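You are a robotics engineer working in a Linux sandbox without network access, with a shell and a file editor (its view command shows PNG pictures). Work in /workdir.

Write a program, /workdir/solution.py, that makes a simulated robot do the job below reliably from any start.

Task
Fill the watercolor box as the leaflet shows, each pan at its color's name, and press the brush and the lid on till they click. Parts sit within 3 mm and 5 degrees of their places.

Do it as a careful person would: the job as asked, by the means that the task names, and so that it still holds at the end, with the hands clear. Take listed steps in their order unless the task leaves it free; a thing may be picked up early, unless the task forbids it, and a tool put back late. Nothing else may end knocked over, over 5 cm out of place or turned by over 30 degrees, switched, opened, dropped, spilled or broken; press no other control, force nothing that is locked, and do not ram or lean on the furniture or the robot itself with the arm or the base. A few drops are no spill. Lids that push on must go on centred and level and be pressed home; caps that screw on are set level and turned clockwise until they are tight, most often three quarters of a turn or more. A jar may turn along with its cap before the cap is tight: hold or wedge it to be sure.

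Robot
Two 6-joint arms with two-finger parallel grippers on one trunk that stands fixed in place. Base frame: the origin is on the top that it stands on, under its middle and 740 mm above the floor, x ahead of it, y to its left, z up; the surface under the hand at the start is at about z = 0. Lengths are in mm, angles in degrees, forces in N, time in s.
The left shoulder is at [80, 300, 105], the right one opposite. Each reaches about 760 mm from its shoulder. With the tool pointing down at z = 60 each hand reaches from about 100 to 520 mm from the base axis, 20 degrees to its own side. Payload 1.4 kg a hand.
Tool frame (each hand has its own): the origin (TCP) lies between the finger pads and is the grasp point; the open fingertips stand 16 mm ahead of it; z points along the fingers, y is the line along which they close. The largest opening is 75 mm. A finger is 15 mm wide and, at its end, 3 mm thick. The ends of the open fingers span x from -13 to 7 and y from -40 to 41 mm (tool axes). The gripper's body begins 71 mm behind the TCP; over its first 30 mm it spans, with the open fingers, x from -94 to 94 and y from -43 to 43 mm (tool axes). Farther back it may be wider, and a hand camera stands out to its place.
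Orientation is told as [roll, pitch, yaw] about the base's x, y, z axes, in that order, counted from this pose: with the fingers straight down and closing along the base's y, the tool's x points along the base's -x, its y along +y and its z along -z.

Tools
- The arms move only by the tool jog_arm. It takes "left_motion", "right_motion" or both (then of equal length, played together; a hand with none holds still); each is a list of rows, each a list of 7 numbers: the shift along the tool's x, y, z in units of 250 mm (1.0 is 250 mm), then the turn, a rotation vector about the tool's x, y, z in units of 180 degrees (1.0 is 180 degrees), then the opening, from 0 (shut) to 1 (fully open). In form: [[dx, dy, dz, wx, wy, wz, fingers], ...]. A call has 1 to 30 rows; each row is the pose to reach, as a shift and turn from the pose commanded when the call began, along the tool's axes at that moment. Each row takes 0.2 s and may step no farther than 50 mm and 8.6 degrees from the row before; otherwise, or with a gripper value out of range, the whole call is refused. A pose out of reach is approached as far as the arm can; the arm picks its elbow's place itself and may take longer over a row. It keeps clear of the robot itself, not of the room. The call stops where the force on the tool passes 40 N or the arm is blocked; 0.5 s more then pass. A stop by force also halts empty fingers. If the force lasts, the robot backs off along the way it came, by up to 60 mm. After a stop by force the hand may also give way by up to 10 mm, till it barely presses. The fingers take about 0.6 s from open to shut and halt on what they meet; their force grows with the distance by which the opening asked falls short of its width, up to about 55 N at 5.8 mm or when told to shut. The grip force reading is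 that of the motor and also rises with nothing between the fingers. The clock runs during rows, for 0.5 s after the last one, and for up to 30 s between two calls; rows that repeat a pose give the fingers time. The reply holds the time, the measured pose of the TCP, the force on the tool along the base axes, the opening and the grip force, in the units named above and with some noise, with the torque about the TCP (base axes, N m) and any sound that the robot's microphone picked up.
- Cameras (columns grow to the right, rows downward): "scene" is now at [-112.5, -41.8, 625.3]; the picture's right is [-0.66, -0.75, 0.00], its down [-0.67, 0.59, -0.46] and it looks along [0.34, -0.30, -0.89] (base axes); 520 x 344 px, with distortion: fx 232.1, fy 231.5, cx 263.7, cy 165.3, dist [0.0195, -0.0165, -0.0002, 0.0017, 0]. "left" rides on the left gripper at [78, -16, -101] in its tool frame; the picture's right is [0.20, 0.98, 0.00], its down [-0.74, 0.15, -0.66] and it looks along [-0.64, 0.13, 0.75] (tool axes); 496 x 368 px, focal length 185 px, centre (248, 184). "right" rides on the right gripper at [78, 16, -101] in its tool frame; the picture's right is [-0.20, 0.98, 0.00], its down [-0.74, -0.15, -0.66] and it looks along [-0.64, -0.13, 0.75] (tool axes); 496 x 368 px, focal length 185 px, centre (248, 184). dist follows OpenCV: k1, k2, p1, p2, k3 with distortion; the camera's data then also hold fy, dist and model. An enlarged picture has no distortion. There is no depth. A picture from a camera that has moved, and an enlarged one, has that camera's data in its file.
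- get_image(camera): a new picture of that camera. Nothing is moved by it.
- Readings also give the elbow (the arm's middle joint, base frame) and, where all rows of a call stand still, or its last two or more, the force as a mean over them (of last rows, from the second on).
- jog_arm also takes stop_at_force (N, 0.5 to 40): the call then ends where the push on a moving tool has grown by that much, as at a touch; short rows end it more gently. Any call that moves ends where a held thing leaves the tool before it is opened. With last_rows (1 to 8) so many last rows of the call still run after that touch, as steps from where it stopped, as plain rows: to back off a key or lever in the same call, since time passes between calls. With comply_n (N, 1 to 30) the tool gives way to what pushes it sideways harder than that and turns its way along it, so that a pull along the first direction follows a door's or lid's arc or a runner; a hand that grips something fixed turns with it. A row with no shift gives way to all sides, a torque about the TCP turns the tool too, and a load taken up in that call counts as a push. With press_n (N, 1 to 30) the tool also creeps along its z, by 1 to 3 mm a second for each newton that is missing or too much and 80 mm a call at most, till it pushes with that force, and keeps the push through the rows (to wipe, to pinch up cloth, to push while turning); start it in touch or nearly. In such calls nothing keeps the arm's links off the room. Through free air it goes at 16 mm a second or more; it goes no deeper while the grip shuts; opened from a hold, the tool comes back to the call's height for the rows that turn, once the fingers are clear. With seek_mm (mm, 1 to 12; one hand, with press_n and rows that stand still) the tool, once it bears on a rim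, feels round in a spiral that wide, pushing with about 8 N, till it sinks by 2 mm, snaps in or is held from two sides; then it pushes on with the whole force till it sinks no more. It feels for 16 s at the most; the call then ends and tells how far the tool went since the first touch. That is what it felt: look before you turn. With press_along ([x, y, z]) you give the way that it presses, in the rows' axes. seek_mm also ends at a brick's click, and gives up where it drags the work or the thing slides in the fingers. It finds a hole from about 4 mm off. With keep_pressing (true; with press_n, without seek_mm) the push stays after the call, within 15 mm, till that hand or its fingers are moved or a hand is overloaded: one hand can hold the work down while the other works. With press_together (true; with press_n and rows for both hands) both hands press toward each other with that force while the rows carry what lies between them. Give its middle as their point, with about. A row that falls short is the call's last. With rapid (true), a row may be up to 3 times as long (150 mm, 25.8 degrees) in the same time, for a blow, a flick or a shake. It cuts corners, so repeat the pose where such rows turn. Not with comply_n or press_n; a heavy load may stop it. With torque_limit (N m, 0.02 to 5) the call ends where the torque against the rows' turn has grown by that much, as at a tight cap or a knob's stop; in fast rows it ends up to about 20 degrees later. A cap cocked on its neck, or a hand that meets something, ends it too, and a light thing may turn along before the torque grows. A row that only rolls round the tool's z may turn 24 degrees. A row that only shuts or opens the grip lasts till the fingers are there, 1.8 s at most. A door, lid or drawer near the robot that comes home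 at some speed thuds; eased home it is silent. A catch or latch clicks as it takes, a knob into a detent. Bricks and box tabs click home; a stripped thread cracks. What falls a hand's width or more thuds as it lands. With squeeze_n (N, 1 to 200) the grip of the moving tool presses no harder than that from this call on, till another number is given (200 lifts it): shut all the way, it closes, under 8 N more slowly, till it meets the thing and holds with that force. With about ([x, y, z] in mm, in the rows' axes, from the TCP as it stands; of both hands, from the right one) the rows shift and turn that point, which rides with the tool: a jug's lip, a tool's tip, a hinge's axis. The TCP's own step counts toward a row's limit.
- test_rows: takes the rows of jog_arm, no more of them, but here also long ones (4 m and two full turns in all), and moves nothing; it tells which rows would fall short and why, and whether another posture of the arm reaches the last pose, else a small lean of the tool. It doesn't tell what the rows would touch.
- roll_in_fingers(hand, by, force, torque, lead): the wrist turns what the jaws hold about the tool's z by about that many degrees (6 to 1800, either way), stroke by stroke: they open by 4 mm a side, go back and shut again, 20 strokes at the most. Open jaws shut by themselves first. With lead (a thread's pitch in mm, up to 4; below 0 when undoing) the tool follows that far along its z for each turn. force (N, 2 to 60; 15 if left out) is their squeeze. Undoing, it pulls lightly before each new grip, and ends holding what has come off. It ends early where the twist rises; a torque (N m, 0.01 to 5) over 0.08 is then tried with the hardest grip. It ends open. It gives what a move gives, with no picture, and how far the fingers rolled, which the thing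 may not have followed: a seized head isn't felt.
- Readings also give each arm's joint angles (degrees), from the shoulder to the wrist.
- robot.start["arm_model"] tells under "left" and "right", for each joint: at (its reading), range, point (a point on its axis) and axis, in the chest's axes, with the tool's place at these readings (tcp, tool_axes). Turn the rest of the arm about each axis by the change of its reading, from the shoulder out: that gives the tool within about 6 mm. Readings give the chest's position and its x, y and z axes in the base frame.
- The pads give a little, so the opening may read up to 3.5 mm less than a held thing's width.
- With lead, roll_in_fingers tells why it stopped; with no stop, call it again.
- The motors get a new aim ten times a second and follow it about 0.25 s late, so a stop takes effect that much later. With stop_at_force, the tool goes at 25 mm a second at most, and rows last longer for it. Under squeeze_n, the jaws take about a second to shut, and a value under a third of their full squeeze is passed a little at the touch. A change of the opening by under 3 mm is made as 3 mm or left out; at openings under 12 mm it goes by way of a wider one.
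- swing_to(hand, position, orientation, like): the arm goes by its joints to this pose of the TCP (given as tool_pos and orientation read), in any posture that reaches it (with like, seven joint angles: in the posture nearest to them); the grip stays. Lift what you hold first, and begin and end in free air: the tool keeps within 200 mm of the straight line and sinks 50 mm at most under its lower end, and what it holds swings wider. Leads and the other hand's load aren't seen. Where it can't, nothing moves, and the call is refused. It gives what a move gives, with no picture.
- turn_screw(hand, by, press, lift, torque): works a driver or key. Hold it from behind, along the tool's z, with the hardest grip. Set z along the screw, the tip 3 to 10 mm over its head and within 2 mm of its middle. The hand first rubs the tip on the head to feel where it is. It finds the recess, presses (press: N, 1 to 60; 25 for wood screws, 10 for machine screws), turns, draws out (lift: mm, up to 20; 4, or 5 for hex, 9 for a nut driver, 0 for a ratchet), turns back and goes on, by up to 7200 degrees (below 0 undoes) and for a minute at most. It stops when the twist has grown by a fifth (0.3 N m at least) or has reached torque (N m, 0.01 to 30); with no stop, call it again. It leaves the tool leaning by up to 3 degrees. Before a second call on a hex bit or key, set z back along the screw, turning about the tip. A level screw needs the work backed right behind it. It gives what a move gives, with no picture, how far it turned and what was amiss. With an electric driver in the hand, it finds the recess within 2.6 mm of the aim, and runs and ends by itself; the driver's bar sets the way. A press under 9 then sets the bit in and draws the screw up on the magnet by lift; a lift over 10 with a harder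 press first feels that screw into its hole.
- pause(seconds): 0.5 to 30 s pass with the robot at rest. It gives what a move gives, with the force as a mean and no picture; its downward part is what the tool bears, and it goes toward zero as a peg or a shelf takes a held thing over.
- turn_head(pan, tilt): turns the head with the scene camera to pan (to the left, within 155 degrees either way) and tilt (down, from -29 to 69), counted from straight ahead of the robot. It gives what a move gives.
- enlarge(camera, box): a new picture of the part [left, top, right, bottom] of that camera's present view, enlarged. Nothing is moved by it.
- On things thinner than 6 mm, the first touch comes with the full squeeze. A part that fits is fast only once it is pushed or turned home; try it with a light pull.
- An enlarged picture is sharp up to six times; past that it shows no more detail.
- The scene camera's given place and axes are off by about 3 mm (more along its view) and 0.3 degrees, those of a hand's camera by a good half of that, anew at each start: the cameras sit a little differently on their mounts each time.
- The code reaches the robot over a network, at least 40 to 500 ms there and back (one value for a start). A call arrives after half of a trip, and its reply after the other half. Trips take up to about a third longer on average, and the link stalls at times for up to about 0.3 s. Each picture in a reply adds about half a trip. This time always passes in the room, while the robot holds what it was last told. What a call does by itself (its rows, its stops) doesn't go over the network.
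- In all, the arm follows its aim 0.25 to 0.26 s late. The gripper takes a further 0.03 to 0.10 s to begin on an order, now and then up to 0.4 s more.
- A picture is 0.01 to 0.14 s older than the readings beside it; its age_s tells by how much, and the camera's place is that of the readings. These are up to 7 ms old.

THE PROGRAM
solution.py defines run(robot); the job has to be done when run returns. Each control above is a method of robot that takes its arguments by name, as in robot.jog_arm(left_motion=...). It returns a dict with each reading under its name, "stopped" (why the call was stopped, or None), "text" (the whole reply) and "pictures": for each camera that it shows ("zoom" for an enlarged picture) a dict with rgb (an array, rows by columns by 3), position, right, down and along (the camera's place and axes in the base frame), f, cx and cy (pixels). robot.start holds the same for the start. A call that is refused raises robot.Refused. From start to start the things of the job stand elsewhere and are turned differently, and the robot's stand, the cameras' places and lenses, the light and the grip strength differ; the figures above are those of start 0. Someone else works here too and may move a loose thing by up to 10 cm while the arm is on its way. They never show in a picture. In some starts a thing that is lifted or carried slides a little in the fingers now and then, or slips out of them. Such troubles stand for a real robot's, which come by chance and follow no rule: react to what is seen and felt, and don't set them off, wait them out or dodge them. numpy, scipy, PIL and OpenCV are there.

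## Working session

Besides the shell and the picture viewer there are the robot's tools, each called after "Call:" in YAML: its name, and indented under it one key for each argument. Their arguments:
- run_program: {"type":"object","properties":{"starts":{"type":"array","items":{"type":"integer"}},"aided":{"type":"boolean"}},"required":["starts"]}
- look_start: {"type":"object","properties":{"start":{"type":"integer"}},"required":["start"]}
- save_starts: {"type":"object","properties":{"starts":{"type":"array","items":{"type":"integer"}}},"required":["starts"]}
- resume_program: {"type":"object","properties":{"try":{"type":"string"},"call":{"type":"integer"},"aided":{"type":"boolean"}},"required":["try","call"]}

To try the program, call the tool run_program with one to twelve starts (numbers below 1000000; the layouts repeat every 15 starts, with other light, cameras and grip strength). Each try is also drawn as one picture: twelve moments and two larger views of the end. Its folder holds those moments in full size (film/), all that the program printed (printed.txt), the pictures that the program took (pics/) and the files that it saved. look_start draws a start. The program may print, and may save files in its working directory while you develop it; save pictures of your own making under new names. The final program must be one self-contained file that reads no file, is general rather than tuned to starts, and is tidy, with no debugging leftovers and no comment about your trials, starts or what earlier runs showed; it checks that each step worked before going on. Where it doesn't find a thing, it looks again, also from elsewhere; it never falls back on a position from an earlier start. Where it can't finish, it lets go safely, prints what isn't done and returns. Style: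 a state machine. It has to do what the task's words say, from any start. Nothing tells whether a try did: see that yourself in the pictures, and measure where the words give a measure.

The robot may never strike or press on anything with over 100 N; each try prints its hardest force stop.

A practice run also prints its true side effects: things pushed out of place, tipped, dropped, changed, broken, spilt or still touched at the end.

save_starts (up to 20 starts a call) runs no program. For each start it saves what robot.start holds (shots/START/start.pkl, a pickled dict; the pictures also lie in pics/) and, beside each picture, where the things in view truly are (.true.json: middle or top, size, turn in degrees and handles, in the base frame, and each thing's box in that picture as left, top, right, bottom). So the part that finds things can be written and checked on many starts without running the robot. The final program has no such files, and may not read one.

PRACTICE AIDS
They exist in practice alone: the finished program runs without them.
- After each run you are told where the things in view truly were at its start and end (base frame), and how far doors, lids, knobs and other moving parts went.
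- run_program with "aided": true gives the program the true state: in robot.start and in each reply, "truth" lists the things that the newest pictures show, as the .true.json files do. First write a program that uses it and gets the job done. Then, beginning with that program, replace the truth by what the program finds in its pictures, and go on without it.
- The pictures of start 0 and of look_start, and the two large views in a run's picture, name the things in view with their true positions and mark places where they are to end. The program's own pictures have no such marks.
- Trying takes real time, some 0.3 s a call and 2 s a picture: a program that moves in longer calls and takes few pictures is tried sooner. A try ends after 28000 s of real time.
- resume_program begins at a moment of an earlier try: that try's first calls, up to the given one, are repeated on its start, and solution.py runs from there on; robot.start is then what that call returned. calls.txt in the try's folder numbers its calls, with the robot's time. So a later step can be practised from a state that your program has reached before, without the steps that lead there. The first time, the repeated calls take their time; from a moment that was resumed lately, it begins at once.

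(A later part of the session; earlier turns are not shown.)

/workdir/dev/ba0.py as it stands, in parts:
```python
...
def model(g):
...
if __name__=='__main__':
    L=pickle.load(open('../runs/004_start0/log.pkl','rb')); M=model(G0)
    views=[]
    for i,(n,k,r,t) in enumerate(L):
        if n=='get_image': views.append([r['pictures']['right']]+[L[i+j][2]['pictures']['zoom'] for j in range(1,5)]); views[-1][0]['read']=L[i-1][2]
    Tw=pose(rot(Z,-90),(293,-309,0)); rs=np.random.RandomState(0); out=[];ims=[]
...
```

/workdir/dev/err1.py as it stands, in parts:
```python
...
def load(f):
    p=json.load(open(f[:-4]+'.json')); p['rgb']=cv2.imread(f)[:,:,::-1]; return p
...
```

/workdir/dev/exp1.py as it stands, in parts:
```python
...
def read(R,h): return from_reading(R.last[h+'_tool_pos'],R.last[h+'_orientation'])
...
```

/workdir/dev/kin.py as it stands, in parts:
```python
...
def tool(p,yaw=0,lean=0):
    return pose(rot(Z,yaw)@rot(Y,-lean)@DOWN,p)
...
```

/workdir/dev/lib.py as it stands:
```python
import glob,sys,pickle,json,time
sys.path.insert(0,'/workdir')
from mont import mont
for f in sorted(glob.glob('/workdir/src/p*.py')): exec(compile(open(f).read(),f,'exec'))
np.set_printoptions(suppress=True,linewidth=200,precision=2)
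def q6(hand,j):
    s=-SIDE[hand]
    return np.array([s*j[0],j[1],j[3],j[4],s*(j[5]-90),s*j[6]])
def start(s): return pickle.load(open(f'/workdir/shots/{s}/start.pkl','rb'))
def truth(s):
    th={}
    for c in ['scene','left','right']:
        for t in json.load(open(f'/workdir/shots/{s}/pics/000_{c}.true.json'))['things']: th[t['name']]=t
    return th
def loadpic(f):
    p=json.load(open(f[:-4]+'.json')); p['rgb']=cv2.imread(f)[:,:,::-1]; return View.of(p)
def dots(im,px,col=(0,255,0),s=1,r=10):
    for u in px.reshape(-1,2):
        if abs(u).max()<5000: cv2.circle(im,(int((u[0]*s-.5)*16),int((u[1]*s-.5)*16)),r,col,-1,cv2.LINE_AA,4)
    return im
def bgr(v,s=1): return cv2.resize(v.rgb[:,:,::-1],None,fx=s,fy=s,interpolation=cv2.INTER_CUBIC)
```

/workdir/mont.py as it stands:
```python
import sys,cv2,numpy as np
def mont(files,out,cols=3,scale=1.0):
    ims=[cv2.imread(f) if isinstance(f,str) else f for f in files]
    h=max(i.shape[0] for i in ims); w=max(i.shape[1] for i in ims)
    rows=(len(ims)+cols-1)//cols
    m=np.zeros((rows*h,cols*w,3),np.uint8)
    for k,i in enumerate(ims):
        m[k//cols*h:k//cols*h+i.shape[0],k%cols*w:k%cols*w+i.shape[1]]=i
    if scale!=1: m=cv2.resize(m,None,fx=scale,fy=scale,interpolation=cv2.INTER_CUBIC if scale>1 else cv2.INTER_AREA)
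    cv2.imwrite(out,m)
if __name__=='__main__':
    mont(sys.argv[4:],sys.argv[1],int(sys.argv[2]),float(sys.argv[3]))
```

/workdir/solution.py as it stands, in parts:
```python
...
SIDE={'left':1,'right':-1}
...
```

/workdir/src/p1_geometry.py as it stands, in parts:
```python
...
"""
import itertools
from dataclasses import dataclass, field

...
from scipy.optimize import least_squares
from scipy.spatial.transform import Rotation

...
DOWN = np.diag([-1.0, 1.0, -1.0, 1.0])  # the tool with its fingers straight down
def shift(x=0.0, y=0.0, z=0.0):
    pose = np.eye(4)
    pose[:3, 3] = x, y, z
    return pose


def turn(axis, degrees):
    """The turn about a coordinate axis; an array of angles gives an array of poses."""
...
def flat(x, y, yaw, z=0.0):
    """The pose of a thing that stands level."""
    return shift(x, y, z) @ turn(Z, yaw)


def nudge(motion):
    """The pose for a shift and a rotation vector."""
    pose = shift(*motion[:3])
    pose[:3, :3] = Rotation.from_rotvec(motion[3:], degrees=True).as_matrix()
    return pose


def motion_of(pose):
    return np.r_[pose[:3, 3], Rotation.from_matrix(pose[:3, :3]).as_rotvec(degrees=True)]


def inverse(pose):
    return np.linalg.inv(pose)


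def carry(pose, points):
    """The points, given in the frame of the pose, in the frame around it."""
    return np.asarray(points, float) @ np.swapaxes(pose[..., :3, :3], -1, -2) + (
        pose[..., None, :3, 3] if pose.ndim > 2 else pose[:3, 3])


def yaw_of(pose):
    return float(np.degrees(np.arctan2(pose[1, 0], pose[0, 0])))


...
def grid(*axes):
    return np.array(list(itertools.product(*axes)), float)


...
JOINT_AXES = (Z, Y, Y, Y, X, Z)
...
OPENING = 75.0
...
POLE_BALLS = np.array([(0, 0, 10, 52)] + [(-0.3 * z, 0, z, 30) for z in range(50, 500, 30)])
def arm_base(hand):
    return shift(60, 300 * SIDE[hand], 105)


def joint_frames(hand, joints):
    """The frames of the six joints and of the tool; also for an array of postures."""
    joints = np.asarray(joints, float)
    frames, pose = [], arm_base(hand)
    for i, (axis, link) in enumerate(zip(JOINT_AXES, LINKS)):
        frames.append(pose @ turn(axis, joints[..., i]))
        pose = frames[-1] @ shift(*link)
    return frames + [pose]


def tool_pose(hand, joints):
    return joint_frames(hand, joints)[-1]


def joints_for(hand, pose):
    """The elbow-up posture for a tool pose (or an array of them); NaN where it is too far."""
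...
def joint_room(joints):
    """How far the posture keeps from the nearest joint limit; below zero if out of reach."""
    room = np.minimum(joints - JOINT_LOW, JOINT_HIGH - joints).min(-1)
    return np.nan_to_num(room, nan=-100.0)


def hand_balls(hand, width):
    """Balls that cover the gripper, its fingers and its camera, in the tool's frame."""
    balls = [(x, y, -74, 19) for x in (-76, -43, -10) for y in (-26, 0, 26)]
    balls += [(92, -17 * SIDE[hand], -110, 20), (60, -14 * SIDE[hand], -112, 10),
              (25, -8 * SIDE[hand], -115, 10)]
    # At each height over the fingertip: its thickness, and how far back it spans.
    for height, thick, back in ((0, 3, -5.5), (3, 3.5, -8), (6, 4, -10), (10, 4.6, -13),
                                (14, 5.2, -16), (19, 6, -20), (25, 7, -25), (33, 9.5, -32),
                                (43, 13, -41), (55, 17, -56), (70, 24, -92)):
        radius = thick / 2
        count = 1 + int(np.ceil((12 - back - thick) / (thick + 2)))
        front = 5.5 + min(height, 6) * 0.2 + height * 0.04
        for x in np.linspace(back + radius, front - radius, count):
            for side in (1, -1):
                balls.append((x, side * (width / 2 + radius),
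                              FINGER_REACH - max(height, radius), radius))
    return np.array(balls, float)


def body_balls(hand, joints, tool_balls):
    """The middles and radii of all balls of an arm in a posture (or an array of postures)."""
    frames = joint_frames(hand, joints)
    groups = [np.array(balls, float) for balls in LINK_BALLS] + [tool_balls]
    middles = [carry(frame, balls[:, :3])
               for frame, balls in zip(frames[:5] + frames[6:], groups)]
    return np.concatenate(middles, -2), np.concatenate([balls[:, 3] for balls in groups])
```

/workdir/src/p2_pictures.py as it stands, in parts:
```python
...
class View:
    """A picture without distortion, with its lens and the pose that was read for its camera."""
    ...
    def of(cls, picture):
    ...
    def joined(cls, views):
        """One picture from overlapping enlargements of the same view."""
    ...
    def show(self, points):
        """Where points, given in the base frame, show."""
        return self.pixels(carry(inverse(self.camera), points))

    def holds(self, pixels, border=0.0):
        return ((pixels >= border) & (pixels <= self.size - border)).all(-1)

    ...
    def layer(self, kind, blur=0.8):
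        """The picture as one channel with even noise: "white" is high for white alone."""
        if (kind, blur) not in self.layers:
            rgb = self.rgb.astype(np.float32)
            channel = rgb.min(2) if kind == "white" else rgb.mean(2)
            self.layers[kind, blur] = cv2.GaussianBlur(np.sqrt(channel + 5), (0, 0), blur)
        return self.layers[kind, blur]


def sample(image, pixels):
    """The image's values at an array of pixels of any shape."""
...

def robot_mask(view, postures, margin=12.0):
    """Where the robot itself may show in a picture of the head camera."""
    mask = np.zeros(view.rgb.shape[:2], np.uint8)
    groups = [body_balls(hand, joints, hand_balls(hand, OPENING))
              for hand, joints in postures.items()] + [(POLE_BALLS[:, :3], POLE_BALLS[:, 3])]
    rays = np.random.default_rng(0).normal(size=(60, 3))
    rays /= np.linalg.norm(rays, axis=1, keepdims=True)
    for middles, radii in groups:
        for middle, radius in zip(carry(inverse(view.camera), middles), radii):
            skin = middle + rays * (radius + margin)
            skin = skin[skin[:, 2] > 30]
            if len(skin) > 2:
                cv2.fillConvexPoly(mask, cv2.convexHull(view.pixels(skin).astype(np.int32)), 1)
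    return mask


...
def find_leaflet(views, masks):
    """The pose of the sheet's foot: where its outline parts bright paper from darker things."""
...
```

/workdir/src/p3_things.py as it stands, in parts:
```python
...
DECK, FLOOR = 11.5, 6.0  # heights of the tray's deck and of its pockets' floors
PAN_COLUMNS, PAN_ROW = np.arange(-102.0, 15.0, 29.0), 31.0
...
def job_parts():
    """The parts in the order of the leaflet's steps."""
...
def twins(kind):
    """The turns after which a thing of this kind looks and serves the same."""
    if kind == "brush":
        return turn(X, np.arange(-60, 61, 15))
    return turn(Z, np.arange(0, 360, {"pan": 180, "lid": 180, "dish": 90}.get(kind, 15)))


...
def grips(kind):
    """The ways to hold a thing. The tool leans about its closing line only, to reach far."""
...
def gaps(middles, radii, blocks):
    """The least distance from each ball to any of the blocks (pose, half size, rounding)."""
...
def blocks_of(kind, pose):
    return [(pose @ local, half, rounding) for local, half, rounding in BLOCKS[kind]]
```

```bash
cd /workdir; python3 - <<'EOF'
import re
s=open('src/p1_geometry.py').read()
s=s.replace('''def body_balls(hand, joints, tool_balls):
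    """The middles and radii of all balls of an arm in a posture (or an array of postures)."""
    frames = joint_frames(hand, joints)
    groups''','''def body_balls(frames, tool_balls):
    """The middles and radii of all balls of an arm, from the frames of its joints and tool."""
    groups''')
s=s.replace('''def hand_balls(hand, width):''','''@functools.lru_cache(maxsize=64)
def hand_balls(hand, width):''')
s=s.replace("import itertools\n","import functools\nimport itertools\n")
open('src/p1_geometry.py','w').write(s)
s=open('src/p2_pictures.py').read()
s=s.replace('''def robot_mask(view, postures, margin=12.0):''','''def robot_mask(view, arms, margin=12.0):''')
s=s.replace('''    groups = [body_balls(hand, joints, hand_balls(hand, OPENING))
              for hand, joints in postures.items()] + [(POLE_BALLS[:, :3], POLE_BALLS[:, 3])]
''','''    groups = [arm.balls() for arm in arms] + [(POLE_BALLS[:, :3], POLE_BALLS[:, 3])]
''')
s=s.replace('''        """The picture as one channel with even noise: "white" is high for white alone."""
        if (kind, blur) not in self.layers:
            rgb = self.rgb.astype(np.float32)
            channel = rgb.min(2) if kind == "white" else rgb.mean(2)
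            self.layers[kind, blur] = cv2.GaussianBlur(np.sqrt(channel + 5), (0, 0), blur)
        return self.layers[kind, blur]
''','''        """The picture as one channel with even noise, which is high for "white" or for "red"."""
        if (kind, blur) not in self.layers:
            red, green, blue = cv2.split(np.sqrt(self.rgb.astype(np.float32) + 5))
            channel = red - green if kind == "red" else np.minimum(np.minimum(red, green), blue)
            self.layers[kind, blur] = cv2.GaussianBlur(channel, (0, 0), blur)
        return self.layers[kind, blur]
''')
open('src/p2_pictures.py','w').write(s)
EOF
cat > src/p4_outlines.py <<'EOF'
# ---------------------------------------------------------------------------------------------
# Outlines: points on the edges of a thing, and how to fit them to a picture
# ---------------------------------------------------------------------------------------------

# The columns of an outline. Seen along ALONG, the brighter side of an edge is its left one. An
# edge shows from where FACING points, or always if that is nil. With a RADIUS, the point lies on
# the axis of a round part whose contour runs that far to its left.
POINT, ALONG, FACING, RADIUS = slice(0, 3), slice(3, 6), slice(6, 9), 9


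def line(start, end, step, facing=(0, 0, 0), radius=(0, 0)):
    start, end = np.array(start, float), np.array(end, float)
    length = np.linalg.norm(end - start)
    count = max(1, round(length / step))
    shares = (np.arange(count)[:, None] + 0.5) / count
    return np.hstack([start + (end - start) * shares,
                      np.tile(np.r_[(end - start) / length, facing], (count, 1)),
                      radius[0] + (radius[1] - radius[0]) * shares])


def loop(size, at, step, bright="inside", shows="all"):
    """A level rectangle, or a circle if size is a number; shows: "all", "near" or "far"."""
    if np.ndim(size):
        corners = np.array([(1, 1), (-1, 1), (-1, -1), (1, -1)]) * size / 2
    else:
        angles = np.linspace(0, 2 * np.pi, round(np.pi * size / step), endpoint=False)
        corners = np.c_[np.cos(angles), np.sin(angles)] * size / 2 / np.cos(angles[1] / 2)
    corners = np.c_[corners, np.zeros(len(corners))] + at
    sides = []
    for start, end in zip(corners, np.roll(corners, -1, 0)):
        outward = np.cross(end - start, (0, 0, 1)) / np.linalg.norm(end - start)
        ends = (start, end) if bright == "inside" else (end, start)
        sides.append(line(*ends, step, outward * {"all": 0, "near": 1, "far": -1}[shows]))
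    return np.vstack(sides)


def contour(start, end, radius, step, bright="inside"):
    """The two sides of a round part, with its radii at both ends."""
    radius = np.array(radius) * (-1 if bright == "inside" else 1)
    return np.vstack([line(start, end, step, radius=radius),
                      line(end, start, step, radius=radius[::-1])])


def tray_outline():
    edges = [loop((262, 142), (0, 0, 5), 4.5, "outside", "far"),
             loop((262, 142), (0, 0, 0), 4.5, "outside", "near")]
    pockets = [(21.1, (53, 35)), (39.1, (99, 31)), ((45.2, 45.2), (96, -30))]
    for side in (1, -1):
        edges.append(loop((145.3, 12.35), (-44.05, side * 58.18, DECK), 3.6))
        for x in PAN_COLUMNS:
            edges.append(loop((22.8, 2.53), (x, BAR_ROWS[side], DECK), 4.6, "outside"))
            pockets.append(((25.2, 37.2), (x, side * PAN_ROW)))
    for size, at in pockets:
        edges += [loop(size, (*at, DECK), 4.5, "outside"), loop(size, (*at, FLOOR), 6, shows="far")]
    return np.vstack(edges)


OUTLINES = {"tray": tray_outline()}


def edge_points(outline, eye):
    """Where an outline's points lie as seen from the eye, and which of them face it."""
    rays = outline[:, POINT] - eye[..., None, :]
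    rays = rays / np.linalg.norm(rays, axis=-1, keepdims=True)
    points = outline[:, POINT] + np.zeros_like(rays)
    if outline[:, RADIUS].any():
        left = np.cross(outline[:, ALONG], rays)
        left /= np.linalg.norm(left, axis=-1, keepdims=True) + 1e-9
        points = points + left * outline[:, RADIUS, None]
    facing = outline[:, FACING]
    return points, (-(rays * facing).sum(-1) > 0.12) | ~facing.any(1)


def hidden(eye, points, balls, blocks):
    """Which points lie behind one of the balls (middles, radii) or blocks."""
    rays = points - eye
    covered = np.zeros(len(points), bool)
    if balls is not None:
        middles, radii = balls[0] - eye, balls[1]
        lengths = np.linalg.norm(rays, axis=1, keepdims=True)
        depths = rays / lengths @ middles.T
        covered = (((middles ** 2).sum(1) - depths ** 2 < radii ** 2)
                   & (depths > 0) & (depths < lengths + radii)).any(1)
    for pose, half, _ in blocks:
        start, steps = carry(inverse(pose), eye), rays @ pose[:3, :3] + 1e-9
        walls = np.stack([(-half - 1 - start) / steps, (half + 1 - start) / steps])
        enter, leave = walls.min(0).max(1), walls.max(0).min(1)
        covered |= (enter < leave) & (enter < 1) & (leave > 0)
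    return covered


def edge_offsets(view, layer, pixels, across, reach):
    """How far across (in pixels) the nearest rise of the layer lies, and how strong it is."""
    blur = max(0.7, round(reach / 3) / 2)
    spacing = max(0.5, blur / 1.5)
    steps = np.arange(-np.ceil(reach / spacing) - 2, np.ceil(reach / spacing) + 3) * spacing
    along = np.c_[-across[:, 1], across[:, 0]]
    lines = pixels[:, None] + across[:, None] * steps[:, None]
    profile = sum(sample(view.layer(layer, blur), lines + along[:, None] * aside)
                  for aside in (-1.2, 0, 1.2)) / 3
    rise = profile[:, 2:] - profile[:, :-2]
    before, here, after = rise[:, :-2], rise[:, 1:-1], rise[:, 2:]
    peaks = np.where((here > before) & (here >= after) & (here > 0.1), here, 0)
    best = np.arange(len(pixels)), (peaks * np.exp(-(steps[2:-2] / reach) ** 2)).argmax(1)
    bend = np.minimum(before[best] - 2 * here[best] + after[best], -1e-6)
    offsets = steps[2:-2][best[1]] + spacing * (before[best] - after[best]) / bend / 2
    return np.where(peaks[best] > 0, offsets, 0), np.minimum(peaks[best], 1)


@dataclass
class Fit:
    pose: np.ndarray
    share: float  # of the edges in sight, how many were found in their place
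    count: int  # how many were in sight
    spread: np.ndarray  # the pose's standard deviations


def fit_outline(views, outline, guess, spread, reach, cover=(None, ()), layer="white"):
    """The pose near the guess at which the outline lies on the pictures' edges.

    spread is the doubt in the guess, in the thing's own axes; reach is how far off, in mm, its
    edges may show; cover holds the balls and blocks that may stand in the way.
    """
    pose, prior = guess, np.diag(1 / np.array(spread, float) ** 2)
    eye = views[0].camera[:3, 3]
    for i, span in enumerate(np.geomspace(max(reach, 0.7), 0.7, 3 + int(reach ** 0.6))):
        points, shown = edge_points(outline, carry(inverse(pose), eye))
        if i % 3 == 0:
            free = ~hidden(eye, carry(pose, points), *cover)
        table = []
        for view in views:
            local = inverse(view.camera) @ pose
            seen = carry(local, points)
            use = shown & free & view.holds(view.pixels(seen), 3) & (seen[:, 2] > 30)
            if not use.any():
                continue
            seen, pixels = seen[use], view.pixels(seen[use])
            along = view.pixels(seen + outline[use, ALONG] @ local[:3, :3].T * 0.1) - pixels
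            across = np.c_[along[:, 1], -along[:, 0]] / np.hypot(*along.T)[:, None]
            scales = view.focal / seen[:, 2]
            window = max(span * np.median(scales), 1.5)
            offsets, strengths = edge_offsets(view, layer, pixels, across, window)
            slopes = np.c_[across, -(across * seen[:, :2]).sum(1) / seen[:, 2]] @ local[:3, :3]
            table.append(np.c_[slopes, np.radians(np.cross(points[use], slopes)), offsets / scales,
                               strengths, window / scales, np.maximum(0.7 / scales, 0.35)])
        if not table:
            return Fit(guess, 0.0, 0, np.array(spread, float))
        table = np.vstack(table)
        slopes, (offsets, strengths, windows, leeway) = table[:, :6], table[:, 6:].T
        motion, moved = np.zeros(6), motion_of(inverse(guess) @ pose)
        for tightness in (1, 0.6, 0.4, 0.3, 0.3):
            misses = (offsets - slopes @ motion) / (tightness * windows)
            weights = strengths / (1 + misses ** 2) ** 2 / (0.4 * windows) ** 2
            knowledge = slopes.T @ (slopes * weights[:, None]) + prior
            motion = np.linalg.solve(knowledge, slopes.T @ (weights * offsets) - prior @ moved)
        pose = pose @ nudge(motion)
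    found = (abs(offsets - slopes @ motion) < leeway) & (strengths > 0.15)
    return Fit(pose, float(found.mean()), len(found), np.sqrt(np.diag(inverse(knowledge))))


def outline_contrast(view, outline, places, blur, layer="white"):
    """For each place (x, y, yaw) of a level thing, how well its edges show in the picture."""
    poses = turn(Z, places[:, 2])
    poses[:, :2, 3] = places[:, :2]
    local = inverse(view.camera) @ poses
    eyes = -(local[:, None, :3, 3] @ local[:, :3, :3])[:, 0]
    points, shown = edge_points(outline, eyes)
    pixels = view.pixels(carry(local, points))
    along = view.pixels(carry(local, points + outline[:, ALONG])) - pixels
    across = along[..., ::-1] * (1, -1) * 1.2 * blur / np.linalg.norm(along, axis=-1)[..., None]
    image = view.layer(layer, blur)
    rise = np.clip(sample(image, pixels + across) - sample(image, pixels - across), -1, 1)
    return (rise * shown * view.holds(pixels)).sum(1) / shown.sum(1)

EOF
sed -i 's/^CLIP_COLUMNS = .*/BAR_ROWS = {1: 54.5, -1: -61.85}  # where the labels show each colour as a bar\n&/' src/p3_things.py
cat > src/p5_arm.py <<'EOF'
# ---------------------------------------------------------------------------------------------
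# The arms
# ---------------------------------------------------------------------------------------------

class Trouble(Exception):
    """A step did not work."""


# The doubt in an arm's errors: its base's shift and tilt, its joints' offsets, and how far they
# give for each N m of weight.
ERROR_SPREADS = np.array([8, 8, 6, 1, 1.3] + [1.5, 1.5, 1.5, 2.5, 2, 3] + [0.1, 0.2, 0.6, 1.2])
LINK_MASSES = ((1.2, (0, 0, 132)), (1.0, (-55, 0, 125)), (0.45, (0, 0, 55)), (0.4, (0, 0, 10)),
               (0.6, (8, 0, 80)))


def weight_torques(hand, joints):
    """The torques that the arm's own weight puts on the second to the fifth joint."""
    frames = joint_frames(hand, joints)
    torques, mass, moment = [], 0.0, 0.0
    for i in range(5, 0, -1):
        link_mass, middle = LINK_MASSES[i - 1]
        mass += link_mass
        moment = moment + link_mass * (frames[i] @ (*middle, 1))
        lever, axis = moment - mass * frames[i][..., 3], frames[i][..., JOINT_AXES[i]]
        torques.append((lever[..., 0] * axis[..., 1] - lever[..., 1] * axis[..., 0]) * 0.00981)
    return np.stack(torques[:0:-1], -1)


class Arm:
    """An arm with a model of how far its readings are off. Poses are true, postures are read."""

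    def __init__(self, robot, hand):
        self.robot, self.hand = robot, hand
        self.errors, self.knowledge = np.zeros(len(ERROR_SPREADS)), np.diag(ERROR_SPREADS ** -2)
        self.looks = 0
        self.opening = OPENING  # as last asked for
        self.note(robot.start)
        self.told_mount = inverse(self.read_pose) @ View.of(robot.start["pictures"][hand]).camera
        self.mount = self.told_mount

    def note(self, reply):
        turned = Rotation.from_euler("xyz", reply[self.hand + "_orientation"], degrees=True)
        self.read_pose = nudge([*reply[self.hand + "_tool_pos"], *turned.as_rotvec(True)]) @ DOWN
        self.joints = joints_for(self.hand, self.read_pose)
        self.width = float(reply[self.hand + "_width"])
        self.force = np.array(reply[self.hand + "_ft_force"], float)

    def slips(self, joints, errors):
        """The true place of the base, and by how much the joints differ from their readings."""
        base = arm_base(self.hand)
        offsets = errors[5:11] + np.zeros(np.shape(joints))
        offsets[..., 1:5] += errors[11:] * weight_torques(self.hand, joints)
        return base @ nudge([*errors[:5], 0]) @ inverse(base), offsets

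    def frames(self, joints, errors=None):
        base, offsets = self.slips(joints, self.errors if errors is None else errors)
        return [base @ frame for frame in joint_frames(self.hand, joints + offsets)]

    @property
    def pose(self):
        return self.frames(self.joints)[-1]

    def balls(self):
        return body_balls(self.frames(self.joints), hand_balls(self.hand, round(self.width)))

    def posture_for(self, pose):
        base, _ = self.slips(self.joints, self.errors)
        true = joints_for(self.hand, inverse(base) @ pose)
        return true - self.slips(true - self.errors[5:11], self.errors)[1]

    def learn(self, seen, expected, spread):
        """Improve the model from a thing that seems to be at seen and is known to be at expected.

        Returns where the thing seems to be by the new model.
        """
        held = inverse(self.pose) @ seen
        root = np.linalg.cholesky(self.knowledge).T

        def misfit(errors):
            off = motion_of(inverse(expected) @ self.frames(self.joints, errors)[-1] @ held)
            return np.r_[off / spread, root @ (errors - self.errors)]

        found = least_squares(misfit, self.errors, method="lm")
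        self.errors, self.knowledge = found.x, found.jac.T @ found.jac
        self.looks += 1
        return self.pose @ held

    def look(self, point=None, zoom=1.0):
        """A picture of the hand camera; with a zoom, of the part around a point."""
        if zoom == 1:
            picture = self.robot.get_image(camera=self.hand)["pictures"][self.hand]
        else:
            whole = View.of(self.robot.start["pictures"][self.hand])
            whole.camera, half = self.pose @ self.mount, whole.size / zoom / 2
            middle = np.clip(whole.show(point), half, whole.size - half)
            box = [int(round(edge)) for edge in (*(middle - half), *(middle + half))]
            picture = self.robot.enlarge(camera=self.hand, box=box)["pictures"]["zoom"]
        view = View.of(picture)
        self.read_pose = view.camera @ inverse(self.told_mount)
        self.joints = joints_for(self.hand, self.read_pose)
        view.camera = self.pose @ self.mount
        return view

    def play(self, poses, opening=None, **options):
        """Send one row for each of these read poses. Returns the last reply."""
        self.opening = self.opening if opening is None else float(np.clip(opening, 0, OPENING))
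        start = self.read_pose
        for first in range(0, len(poses), 20):
            part = poses[first:first + 20]
            rows = [[*(motion_of(inverse(start) @ pose) / ((250,) * 3 + (180,) * 3)).tolist(),
                     self.opening / OPENING] for pose in part]
            reply = self.robot.jog_arm(**{self.hand + "_motion": rows}, **options)
            self.note(reply)
            if reply["stopped"]:
                break
            start = part[-1]
        return reply

    def follow(self, postures, opening=None):
        reply = self.play(tool_pose(self.hand, postures), opening)
        if reply["stopped"]:
            raise Trouble(f"the {self.hand} arm was stopped: {reply['stopped']}")

    def slide(self, pose, opening=None, step=15.0, **options):
        """Go to a pose nearby, on a straight line."""
        start = self.pose
        motion = motion_of(inverse(start) @ pose)
        count = int(max(np.linalg.norm(motion[:3]) / step, np.linalg.norm(motion[3:]) / 5)) + 1
        postures = self.posture_for(np.array([start @ nudge(motion * (i + 1) / count)
                                              for i in range(count)]))
        if joint_room(postures).min() < -1:
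            raise Trouble(f"the {self.hand} arm does not reach there")
        return self.play(tool_pose(self.hand, postures), opening, **options)

    def set_fingers(self, opening, **options):
        return self.play([self.read_pose], opening, **options)


def spaced(hand, postures):
    """Postures on the way through the given ones, near enough to each other to be rows."""
    steps = []
    for start, end in zip(postures, postures[1:]):
        fine = tool_pose(hand, np.linspace(start, end, 21))
        moves = [motion_of(inverse(a) @ b) for a, b in zip(fine, fine[1:])]
        fastest = np.linalg.norm(np.reshape(moves, (20, 2, 3)), axis=-1).max(0) * 20
        count = int(max(fastest[0] / 35, fastest[1] / 7.5, abs(end - start).max() / 7.5)) + 1
        steps.append(np.linspace(start, end, count + 1)[1:])
    return np.vstack(steps)

EOF
cat > src/p6_planner.py <<'EOF'
# ---------------------------------------------------------------------------------------------
# Room to move
# ---------------------------------------------------------------------------------------------

TUCKED = np.array([0.0, -25.0, 110.0, 84.0, 0.0, 0.0])  # the hand high and near the arm's base
PARKED = np.array([0.0, 20.0, 55.0, 84.0, 0.0, 0.0])


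@dataclass
class Room:
    """What one arm has to keep clear of, besides the table."""
    arm: Arm
    blocks: list
    balls: tuple

    def left_at(self, postures, tool_balls, margin=0.0):
        """The room that is left at each posture; below zero where it is out of reach or tight.

        The fingers need no more than the margin; the bulky parts need some more.
        """
        postures = np.asarray(postures)
        left = np.full(postures.shape[:-1], -100.0)
        reached = joint_room(postures) > 2.5
        if reached.any():
            middles, radii = body_balls(self.arm.frames(postures[reached]), tool_balls)
            middles, radii = middles[:, 2:], radii[2:]
            least = np.minimum(gaps(middles, radii, self.blocks), middles[..., 2] - radii)
            bulky = radii > 9
            others = cdist(middles[:, bulky].reshape(-1, 3), self.balls[0]) - self.balls[1]
            others = others.min(1).reshape(len(middles), -1) - radii[bulky] - 10
            left[reached] = np.minimum((least - np.where(bulky, 6, 0)).min(1), others.min(1))
        return left - margin

    def route(self, goal, tool_balls, margin=12.0):
        """The postures of a free way from where the arm is to the goal, or None."""
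        arm, start = self.arm, self.arm.joints
        ends = self.left_at([start, goal], tool_balls)
        if ends[1] < 0:
            return None

        def raised(posture, height):
            return arm.posture_for(shift(z=height) @ arm.frames(posture)[-1])

        def tucked(posture, share):
            goal = np.r_[posture[0], TUCKED[1:5], posture[5]]
            return posture + (goal - posture) * share

        ways = [[]] + [[raised(start, h), raised(goal, h)] for h in (20, 45, 80)]
        for share, height in itertools.product((0.3, 0.6, 1), (0, 30)):
            first, last = raised(start, height), raised(goal, height)
            ways += [[first, tucked(first, share), tucked(last, share), last]]
            ways += [[first, tucked((first + last) / 2, share), last]]
        for way in ways:
            if all(joint_room(posture) > 0 for posture in way):
                steps = spaced(arm.hand, [start, *way, goal])
                fine = np.linspace(np.vstack([start, steps[:-1]]), steps, 3, endpoint=False)
                if self.left_at(fine, tool_balls).min() >= min(margin, ends.min() - 1):
                    return steps
        return None

EOF
sed -i 's/^from scipy.spatial.transform import Rotation/from scipy.spatial.distance import cdist\n&/' src/p1_geometry.py
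cat > dev/t.py <<'EOF'
from lib import *
L=pickle.load(open('../runs/004_start0/log.pkl','rb'))
class Fake: start=L[0][2]
arm=Arm(Fake,'right'); T=flat(293,-309,-90)
exec(open('err2.py').read().split("'rb'))")[1].split('for run')[0].replace('frames(','joint_frames('))
q=np.array([10,20,80,70,20,30.]); print(torques('right',q),weight_torques('right',q))
for n,k,r,t in L:
    if n=='get_image':
        class R: 
            start=Fake.start
            def get_image(camera): return r
        arm.robot=R
        v=arm.look(); t0=time.time(); cover=(arm.balls()[0][20:],arm.balls()[1][20:]+1),()
        best=None
        if arm.looks==0:
            pl=grid(np.arange(-40,41,4),np.arange(-40,41,4),np.arange(-8,9,2))+(293,-309,-90)
            sc=outline_contrast(v,OUTLINES['tray'][::4],pl,3); G=[flat(*p) for p in pl[np.argsort(-sc)[:3]]]; print(sc.max(),pl[sc.argmax()],time.time()-t0)
        else: G=[T]
        for g in G:
            f=fit_outline([v],OUTLINES['tray'],g,(20,20,10,3,3,5),8,cover)
            if best is None or f.share>best.share: best=f
        f=best; s=arm.learn(f.pose,T,(1,1,.6,.2,.2,.25))
        print('%.2f'%f.share,f.count,f.spread,motion_of(inverse(T)@f.pose),motion_of(inverse(T)@s),'%.2f'%(time.time()-t0))
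print(arm.errors); print(arm.posture_for(arm.frames(q)[-1]))
EOF
cd dev; python3 t.py
```

```text
[ 0.    7.8   5.09  0.21 -0.15  0.01] [ 7.8   5.09  0.21 -0.15]
0.34433617026118907 [ 293. -309.  -92.] 0.7650806903839111
0.76 838 [0.05 0.03 0.1  0.14 0.08 0.03] [ 0.9   0.61  0.31  1.55 -1.7  -2.56] [-0.04 -0.05 -0.01  0.02 -0.02 -0.01] 0.92
0.77 707 [0.04 0.03 0.08 0.11 0.06 0.03] [-0.57 -0.44 -0.29  0.27 -0.27  0.05] [-0.19 -0.15 -0.15  0.13 -0.13  0.03] 0.09
0.76 627 [0.06 0.05 0.08 0.11 0.06 0.03] [ 1.43  0.08 -0.98 -0.14 -0.41  0.03] [ 0.12  0.1  -0.21  0.   -0.06  0.02] 0.09
0.85 488 [0.06 0.05 0.1  0.17 0.1  0.05] [ 2.15 -0.27 -0.28 -0.35  0.19 -0.04] [ 0.62 -0.15 -0.01 -0.11  0.09 -0.03] 0.09
0.81 781 [0.06 0.06 0.09 0.14 0.06 0.04] [-0.67 -0.41 -0.2  -0.09  0.22  0.26] [-0.4  -0.28 -0.02 -0.03  0.16  0.21] 0.09
0.83 664 [0.05 0.05 0.1  0.14 0.09 0.05] [-0.81 -0.16  0.22  0.11 -0.19  0.12] [-0.54 -0.21  0.03  0.08 -0.11  0.1 ] 0.09
0.65 790 [0.11 0.07 0.11 0.14 0.06 0.05] [-1.14  0.41 -0.07  0.13 -0.15  0.01] [-0.9   0.33 -0.07  0.1  -0.12  0.01] 0.08
0.69 822 [0.06 0.06 0.09 0.09 0.06 0.04] [-0.05  0.29  0.03  0.05 -0.01  0.23] [-0.03  0.22  0.02  0.04 -0.01  0.2 ] 0.09
[ 9.09 -1.08  0.93 -0.14 -0.59 -0.6  -0.31  0.84  0.88 -2.22 -3.06  0.07  0.04 -0.02  0.15]
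[10. 20. 80. 70. 20. 30.]
```

```bash
cd /workdir; cat >> src/p6_planner.py <<'EOF'

def approach(tool, kind):
    """The poses on the way to a tool pose: clear of the neighbours, and straight over it."""
    over = shift(z=38 if kind == "lid" else 18) @ tool
    return over @ shift(z=-22), over


def load_balls(kind, held):
    """Balls that cover a thing whose pose in the tool's frame is held."""
    pose, half, _ = BLOCKS[kind][0]
    axes = [np.linspace(4 - h, h - 4, 2 + int(h / 12)) for h in half]
    middles = carry(held @ pose, grid(*axes))
    return np.c_[middles, np.full(len(middles), 4.0)]


def strain(postures):
    """A cost for postures near a joint's limit or with the arm stretched."""
    return (np.maximum(12 - joint_room(postures), 0) / 6) ** 2 + abs(postures[..., 4]) / 30


def grip_costs(room, kind, pose, play, margin):
    """For each grip and each twin of a thing at this pose: the cost of getting the hand there."""
    options, turns = grips(kind), twins(kind)
    costs = np.full((len(options), len(turns)), np.inf)
    for width in {grip.width for grip in options}:
        chosen = [i for i, grip in enumerate(options) if grip.width == width]
        tools = pose @ turns @ np.array([options[i].tool for i in chosen])[:, None]
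        balls = hand_balls(room.arm.hand, width + play)
        postures = room.arm.posture_for(np.stack([tools, *approach(tools, kind)]))
        postures[:, joint_room(postures).min(0) <= 2.5] = np.nan
        left = room.left_at(postures, balls, margin).min(0)
        cost = strain(postures).max(0) + np.maximum(4 - left, 0) / 2
        costs[chosen] = np.where(left > 0, cost, np.inf)
    return costs


def vantages(room, point, distance, rolls=(0, 40, -40, 80, -80)):
    """Postures from which the hand's camera sees a point, the easiest first."""
    arm = room.arm
    outward = np.degrees(np.arctan2(*(point[:2] - arm_base(arm.hand)[:2, 3])[::-1]))
    options = grid(rolls, (0, 15, 30, 45, 60), distance * np.array([1, 1.3, 1.7, 2.2]))
    tools = np.array([flat(*point[:2], outward, point[2]) @ turn(Y, -lean) @ turn(Z, roll) @ DOWN
                      @ shift(-30, 0, -far) for roll, lean, far in options])
    postures = arm.posture_for(tools)
    free = room.left_at(postures, hand_balls(arm.hand, OPENING), 25) > 0
    costs = (strain(postures) + abs(options[:, 0] - rolls[0]) / 40 + options[:, 1] / 15
             + 3 * options[:, 2] / distance)
    return [postures[i] for i in np.argsort(costs) if free[i]]

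EOF
cat > dev/mk.py <<'EOF'
import sys,glob
parts=[open(f).read() for f in sorted(glob.glob('/workdir/src/p*.py'))]+[open('/workdir/dev/'+f).read() for f in sys.argv[1:]]
open('/workdir/solution.py','w').write('\n\n\n'.join(p.strip('\n') for p in parts)+'\n')
compile(open('/workdir/solution.py').read(),'solution.py','exec')
EOF
cat > dev/x0.py <<'EOF'
import pickle,time
np.set_printoptions(suppress=True,linewidth=200,precision=2)
KEY={'vial':'amber vial','cup':'steel water cup','dish':'square mixing dish','brush':'travel brush','lid':'clear lid','tray':'watercolor tray'}
def pack(v): return (v.rgb,(v.focal,*v.middle),v.camera)
class Spy:
    def __init__(s,robot):
        s.r=robot; s.start=robot.start; s.Refused=robot.Refused; s.truth={}; s.eat(robot.start)
    def eat(s,r):
        for t in r.get('truth') or []: s.truth[t['name']]=t
        if 'left_tool_pos' in r: s.last=r
    def __getattr__(s,n):
        def f(**k):
            r=getattr(s.r,n)(**k); s.eat(r); return r
        return f
    def pose(s,name):
        t=s.truth.get(KEY.get(name,name+' paint pan'))
        if t: return flat(t['centre'][0],t['centre'][1],t['yaw'],t['centre'][2] if name=='brush' else t['foot_top_z'][0])
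class Exp:
    def __init__(s,robot):
        s.robot=robot=Spy(robot); s.arms={h:Arm(robot,h) for h in SIDE}; s.parts=job_parts(); s.data=[]
        s.by={p.name:p for p in s.parts}
        v=View.of(robot.start['pictures']['scene'])
        s.leaflet,_=find_leaflet([v],[robot_mask(v,s.arms.values())]); s.sync()
    def sync(s):
        s.tray=s.robot.pose('tray')
        for p in s.parts: p.pose=s.robot.pose(p.name)
    def room(s,arm,skip=None):
        B=blocks_of('tray',s.tray)+blocks_of('leaflet',s.leaflet)
        for p in s.parts:
            if p.pose is not None and p is not skip: B+=blocks_of(p.kind,p.pose)
        o=[a for a in s.arms.values() if a is not arm][0].balls()
        return Room(arm,B,(np.vstack([o[0],POLE_BALLS[:,:3]]),np.r_[o[1],POLE_BALLS[:,3]]))
    def go(s,arm,q,opening=None,skip=None,load=None):
        b=hand_balls(arm.hand,round(opening or arm.opening))
        if load is not None: b=np.vstack([b,load])
        w=s.room(arm,skip).route(q,b)
        if w is None: return False
        arm.follow(w,opening); return True
    def park(s,arm,swings=(100,80,60,40,20,0)):
        for sw in swings:
            if s.go(arm,np.r_[sw*SIDE[arm.hand],PARKED[1:]]): return sw
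    def tiles(s,n=3,k=2.5):
        W,H=520,344; w,h=W/k,H/k
        v=View.joined([View.of(s.robot.enlarge(camera='scene',box=[int(x),int(y),int(x+w),int(y+h)])['pictures']['zoom']) for y in np.linspace(0,H-h,n) for x in np.linspace(0,W-w,n)])
        s.data.append(('survey',pack(v),{h:a.joints for h,a in s.arms.items()},dict(s.robot.truth),s.leaflet)); return v
    def cover(s,arm):
        m,r=arm.balls(); return (m[20:],r[20:]+1),()
    def see_tray(s,arm,learn=True):
        v=arm.look(); G=[s.tray]
        if arm.looks<2:
            pl=grid(np.arange(-40,41,4),np.arange(-40,41,4),np.arange(-8,9,2))+(*s.tray[:2,3],yaw_of(s.tray))
            sc=outline_contrast(v,OUTLINES['tray'][::4],pl,3); G+=[flat(*p) for p in pl[np.argsort(-sc)[:6]]]
        f=max((fit_outline([v],OUTLINES['tray'],g,(20,20,10,3,3,5),8,s.cover(arm)) for g in G),key=lambda f:f.share)
        s.data.append(('tray',pack(v),arm.hand,arm.joints,f.pose,f.share))
        if f.share<0.5: print('tray?',f.share,f.count); return None
        return arm.learn(f.pose,s.tray,(1,1,.6,.2,.2,.25))
    def calib(s,arm):
        for rolls in ((0,30,-30),(70,50,30),(-70,-50,-30)):
            for q in vantages(s.room(arm),s.tray[:3,3],110,rolls):
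                if s.go(arm,q): s.see_tray(arm); break
    def near(s): return s.arms['left' if s.tray[1,3]>0 else 'right']
    def save(s): pickle.dump(s.data,open('data.pkl','wb'))
    def pick_pose(s,arm,p):
        c=grip_costs(s.room(arm,p),p.kind,p.pose,12,1)+np.array([g.cost for g in grips(p.kind)])[:,None]
        i,j=np.unravel_index(c.argmin(),c.shape)
        return (grips(p.kind)[i],twins(p.kind)[j]) if np.isfinite(c[i,j]) else (None,None)
EOF
cat > dev/x1.py <<'EOF'
def run(robot):
    E=Exp(robot); t0=time.time()
    try:
        print('park',[E.park(a) for a in E.arms.values()]); E.tiles(); E.sync()
        arm=E.near(); E.calib(arm); print(arm.errors)
        for p in E.parts:
            if p.pose is None: print(p.name,'unknown'); continue
            g,tw=E.pick_pose(arm,p); ok=False
            if g is not None: ok=E.go(arm,arm.posture_for(approach(p.pose@tw@g.tool,p.kind)[0]),min(75,g.width+16))
            if not ok:
                ok=any(E.go(arm,q,75) for q in vantages(E.room(arm),p.pose[:3,3],90))
            if not ok: print(p.name,'no view'); continue
            vs=[arm.look(),arm.look(p.pose[:3,3]+(0,0,50 if p.kind=='lid' else 8),2 if p.kind in('lid','brush') else 3)]
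            E.data.append((p.name,[pack(v) for v in vs],arm.hand,arm.joints,arm.pose,arm.width,p.pose,E.robot.pose(p.name)))
        E.park(arm,(35,50,70)); E.park([a for a in E.arms.values() if a is not arm][0],(35,50,70)); E.tiles()
    finally:
        E.save(); print('real',round(time.time()-t0))
EOF
python3 dev/mk.py x0.py x1.py; cd dev; cat > t.py <<'EOF'
from lib import *
exec(open('x0.py').read())
for s in (0,1,10):
    class R:
        start=start(s); Refused=Exception
    R.start['truth']=list(truth(s).values())
    E=Exp(R); t0=time.time()
    for arm in E.arms.values():
        for sw in (100,80,60,40,20,0):
            w=E.room(arm).route(np.r_[sw*SIDE[arm.hand],PARKED[1:]],hand_balls(arm.hand,75))
            if w is not None: print(s,arm.hand,sw,len(w)); arm.joints=w[-1]; break
    arm=E.near(); print(vantages(E.room(arm),E.tray[:3,3],110)[:1],time.time()-t0)
    for p in E.parts:
        if p.pose is not None: g,tw=E.pick_pose(arm,p); print(p.name,g and round(g.cost,1),end=' ')
    print(time.time()-t0)
EOF
python3 t.py
```

```text
0 left 100 20
0 right 100 20
[array([-2.21,  7.72, 99.71, 72.58, -0.  ,  0.  ])] 0.14108061790466309
orange 0.0 pink 0.0 yellow 0.0 red 0.0 purple 0.0 teal 0.0 brown 0.0 blue 0.0 green 0.0 black 0.0 vial 0.0 dish 1.8 cup 0.0 brush 0.0 lid 0.4 2.2907633781433105
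1 left 20 5
1 right 100 20
[array([-17.92,  25.52,  78.85,  45.63,  -0.  ,  -0.  ])] 1.2267184257507324
orange 1.8 pink 0.0 yellow 0.0 red 0.0 purple 1.8 teal 0.0 brown 0.0 blue 0.0 green 0.0 black 0.0 vial 0.4 dish 0.0 cup 0.0 brush 0.0 lid None 4.181881427764893
10 left 100 16
10 right 100 20
[array([28.21, 38.16, 55.29, 71.55,  0.  ,  0.  ])] 0.20696592330932617
orange 0.0 pink 0.0 yellow 0.0 red 0.0 purple 0.0 teal 0.4 brown 0.0 blue 0.0 green 0.0 black 0.0 vial 0.4 dish 2.8 cup 0.0 lid None 2.2067086696624756
```

Call:
run_program:
  starts: [0,10]
  aided: true

```text
start 0: the program ran to its end; ended at 135 s after 76 calls; force stops 0; side effects: sp sample was pushed out of place; picture: runs/007_start0/film.png
truly, at the start (base frame, mm): watercolor tray middle [293.0, -309.0, 14.0], turned -90.0 degrees; yellow paint pan middle [185.0, 10.0, 7.0], turned -116.0 degrees; orange paint pan middle [109.0, -27.0, 7.0], turned -58.0 degrees; red paint pan middle [260.0, -6.0, 7.0], turned 47.0 degrees; pink paint pan middle [267.0, 71.0, 7.0], turned 133.0 degrees; purple paint pan middle [109.0, 43.0, 7.0], turned 160.0 degrees; blue paint pan middle [439.0, -116.0, 7.0], turned -81.0 degrees; teal paint pan middle [318.0, -84.0, 7.0], turned -160.0 degrees; green paint pan middle [189.0, -204.0, 7.0], turned 171.0 degrees; brown paint pan middle [224.0, -95.0, 7.0], turned 74.0 degrees; black paint pan middle [372.0, -134.0, 7.0], turned -128.0 degrees; amber vial middle [147.0, -271.0, 15.0], turned 74.0 degrees; steel water cup middle [432.0, -270.0, 14.0], turned -76.0 degrees; square mixing dish middle [419.0, 50.0, 9.0], turned -57.0 degrees; travel brush middle [430.0, -419.0, 17.0], turned -75.0 degrees; clear lid middle [208.0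, -689.0, 30.0], turned 37.0 degrees
truly, at the end (base frame, mm): watercolor tray middle [293.0, -309.0, 14.0], turned -90.0 degrees; yellow paint pan middle [185.0, 10.0, 7.0], turned -116.0 degrees; orange paint pan middle [109.0, -27.0, 7.0], turned -58.0 degrees; red paint pan middle [260.0, -6.0, 7.0], turned 47.0 degrees; pink paint pan middle [267.0, 71.0, 7.0], turned 133.0 degrees; purple paint pan middle [109.0, 43.0, 7.0], turned 160.0 degrees; blue paint pan middle [439.0, -116.0, 7.0], turned -81.0 degrees; teal paint pan middle [318.0, -84.0, 7.0], turned -160.0 degrees; green paint pan middle [189.0, -204.0, 7.0], turned 171.0 degrees; brown paint pan middle [224.0, -95.0, 7.0], turned 74.0 degrees; black paint pan middle [372.0, -134.0, 7.0], turned -128.0 degrees; amber vial middle [147.0, -271.0, 15.0], turned 74.0 degrees; steel water cup middle [432.0, -270.0, 14.0], turned -76.0 degrees; square mixing dish middle [419.0, 50.0, 9.0], turned -57.0 degrees; travel brush middle [430.0, -419.0, 17.0], turned -75.0 degrees; clear lid middle [208.0, -689.0, 30.0], turned 37.0 degrees
park [100, 100]
[ 7.99 -0.84 -0.18 -0.48 -0.92 -0.69  0.33  0.59  1.02 -2.53 -3.22  0.01  0.05  0.1  -0.35]
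real 172

start 10: the program ran to its end; ended at 120 s after 76 calls; force stops 0; side effects: none; picture: runs/007_start10/film.png
truly, at the start (base frame, mm): watercolor tray middle [457.0, -87.0, 14.0], turned -108.0 degrees; yellow paint pan middle [191.0, -163.0, 7.0], turned -118.0 degrees; orange paint pan middle [185.0, -268.0, 7.0], turned 166.0 degrees; red paint pan middle [67.0, 121.0, 7.0], turned 161.0 degrees; pink paint pan middle [79.0, -27.0, 7.0], turned -107.0 degrees; purple paint pan middle [53.0, -152.0, 7.0], turned -33.0 degrees; blue paint pan middle [301.0, 85.0, 7.0], turned -42.0 degrees; teal paint pan middle [243.0, 144.0, 7.0], turned 31.0 degrees; green paint pan middle [207.0, -6.0, 7.0], turned -3.0 degrees; brown paint pan middle [279.0, -102.0, 7.0], turned -76.0 degrees; black paint pan middle [122.0, 114.0, 7.0], turned -152.0 degrees; amber vial middle [358.0, 113.0, 15.0], turned -35.0 degrees; steel water cup middle [271.0, -18.0, 14.0], turned -121.0 degrees; square mixing dish middle [197.0, 232.0, 9.0], turned 154.0 degrees; clear lid middle [752.0, 42.0, 30.0], turned 7.0 degrees; leaflet middle [588.0, 252.0, 143.0], turned 10.0 degrees
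truly, at the end (base frame, mm): watercolor tray middle [457.0, -87.0, 14.0], turned -108.0 degrees; yellow paint pan middle [191.0, -163.0, 7.0], turned -118.0 degrees; orange paint pan middle [190.0, -349.0, 7.0], turned 163.0 degrees; red paint pan middle [67.0, 121.0, 7.0], turned 161.0 degrees; pink paint pan middle [79.0, -27.0, 7.0], turned -107.0 degrees; purple paint pan middle [53.0, -152.0, 7.0], turned -33.0 degrees; blue paint pan middle [301.0, 85.0, 7.0], turned -42.0 degrees; teal paint pan middle [243.0, 144.0, 7.0], turned 31.0 degrees; green paint pan middle [207.0, -6.0, 7.0], turned -3.0 degrees; brown paint pan middle [279.0, -102.0, 7.0], turned -76.0 degrees; black paint pan middle [122.0, 114.0, 7.0], turned -152.0 degrees; amber vial middle [358.0, 113.0, 15.0], turned -35.0 degrees; steel water cup middle [271.0, -18.0, 14.0], turned -121.0 degrees; square mixing dish middle [197.0, 232.0, 9.0], turned 154.0 degrees; clear lid middle [752.0, 42.0, 30.0], turned 7.0 degrees; leaflet middle [588.0, 252.0, 143.0], turned 10.0 degrees
park [100, 100]
[ 1.04 -3.24 -4.09 -0.16 -0.31 -0.52 -0.38  0.26  0.07 -2.63  2.6   0.02  0.01  0.01 -0.44]
real 158
```

View /workdir/runs/007_start0/film.png

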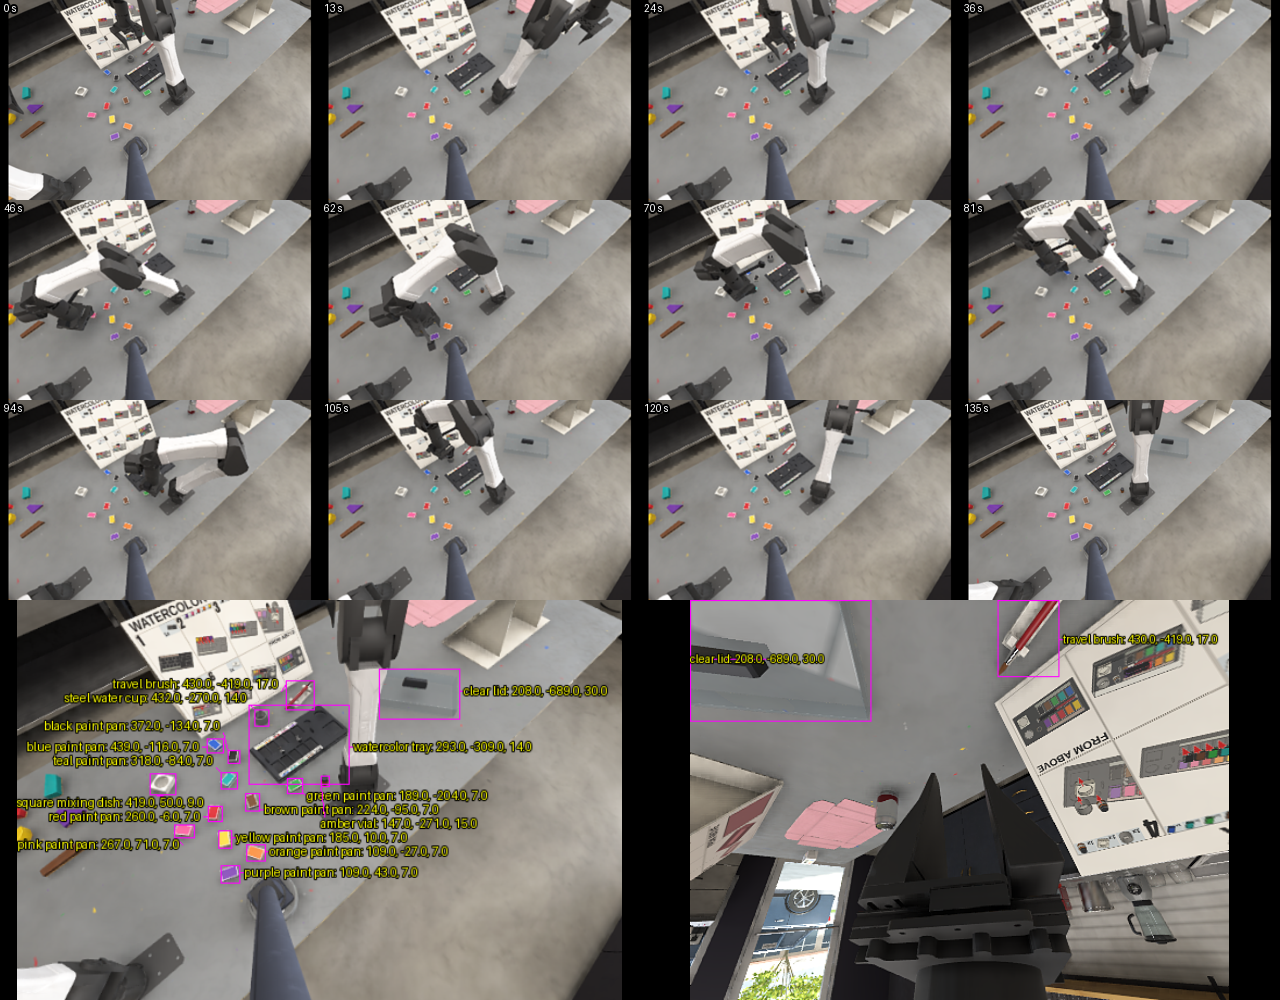

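```bash
cd /workdir/dev; cat > t.py <<'EOF'
from lib import *
ims=[]
for s in (0,10):
    D=pickle.load(open(f'../runs/007_start{s}/data.pkl','rb'))
    ims+=[d[1][0][:,:,::-1] for d in D if d[0]=='survey']
mont(ims,'../pics/a.png',2,0.7)
EOF
python3 t.py
```

```text
(no output)
```

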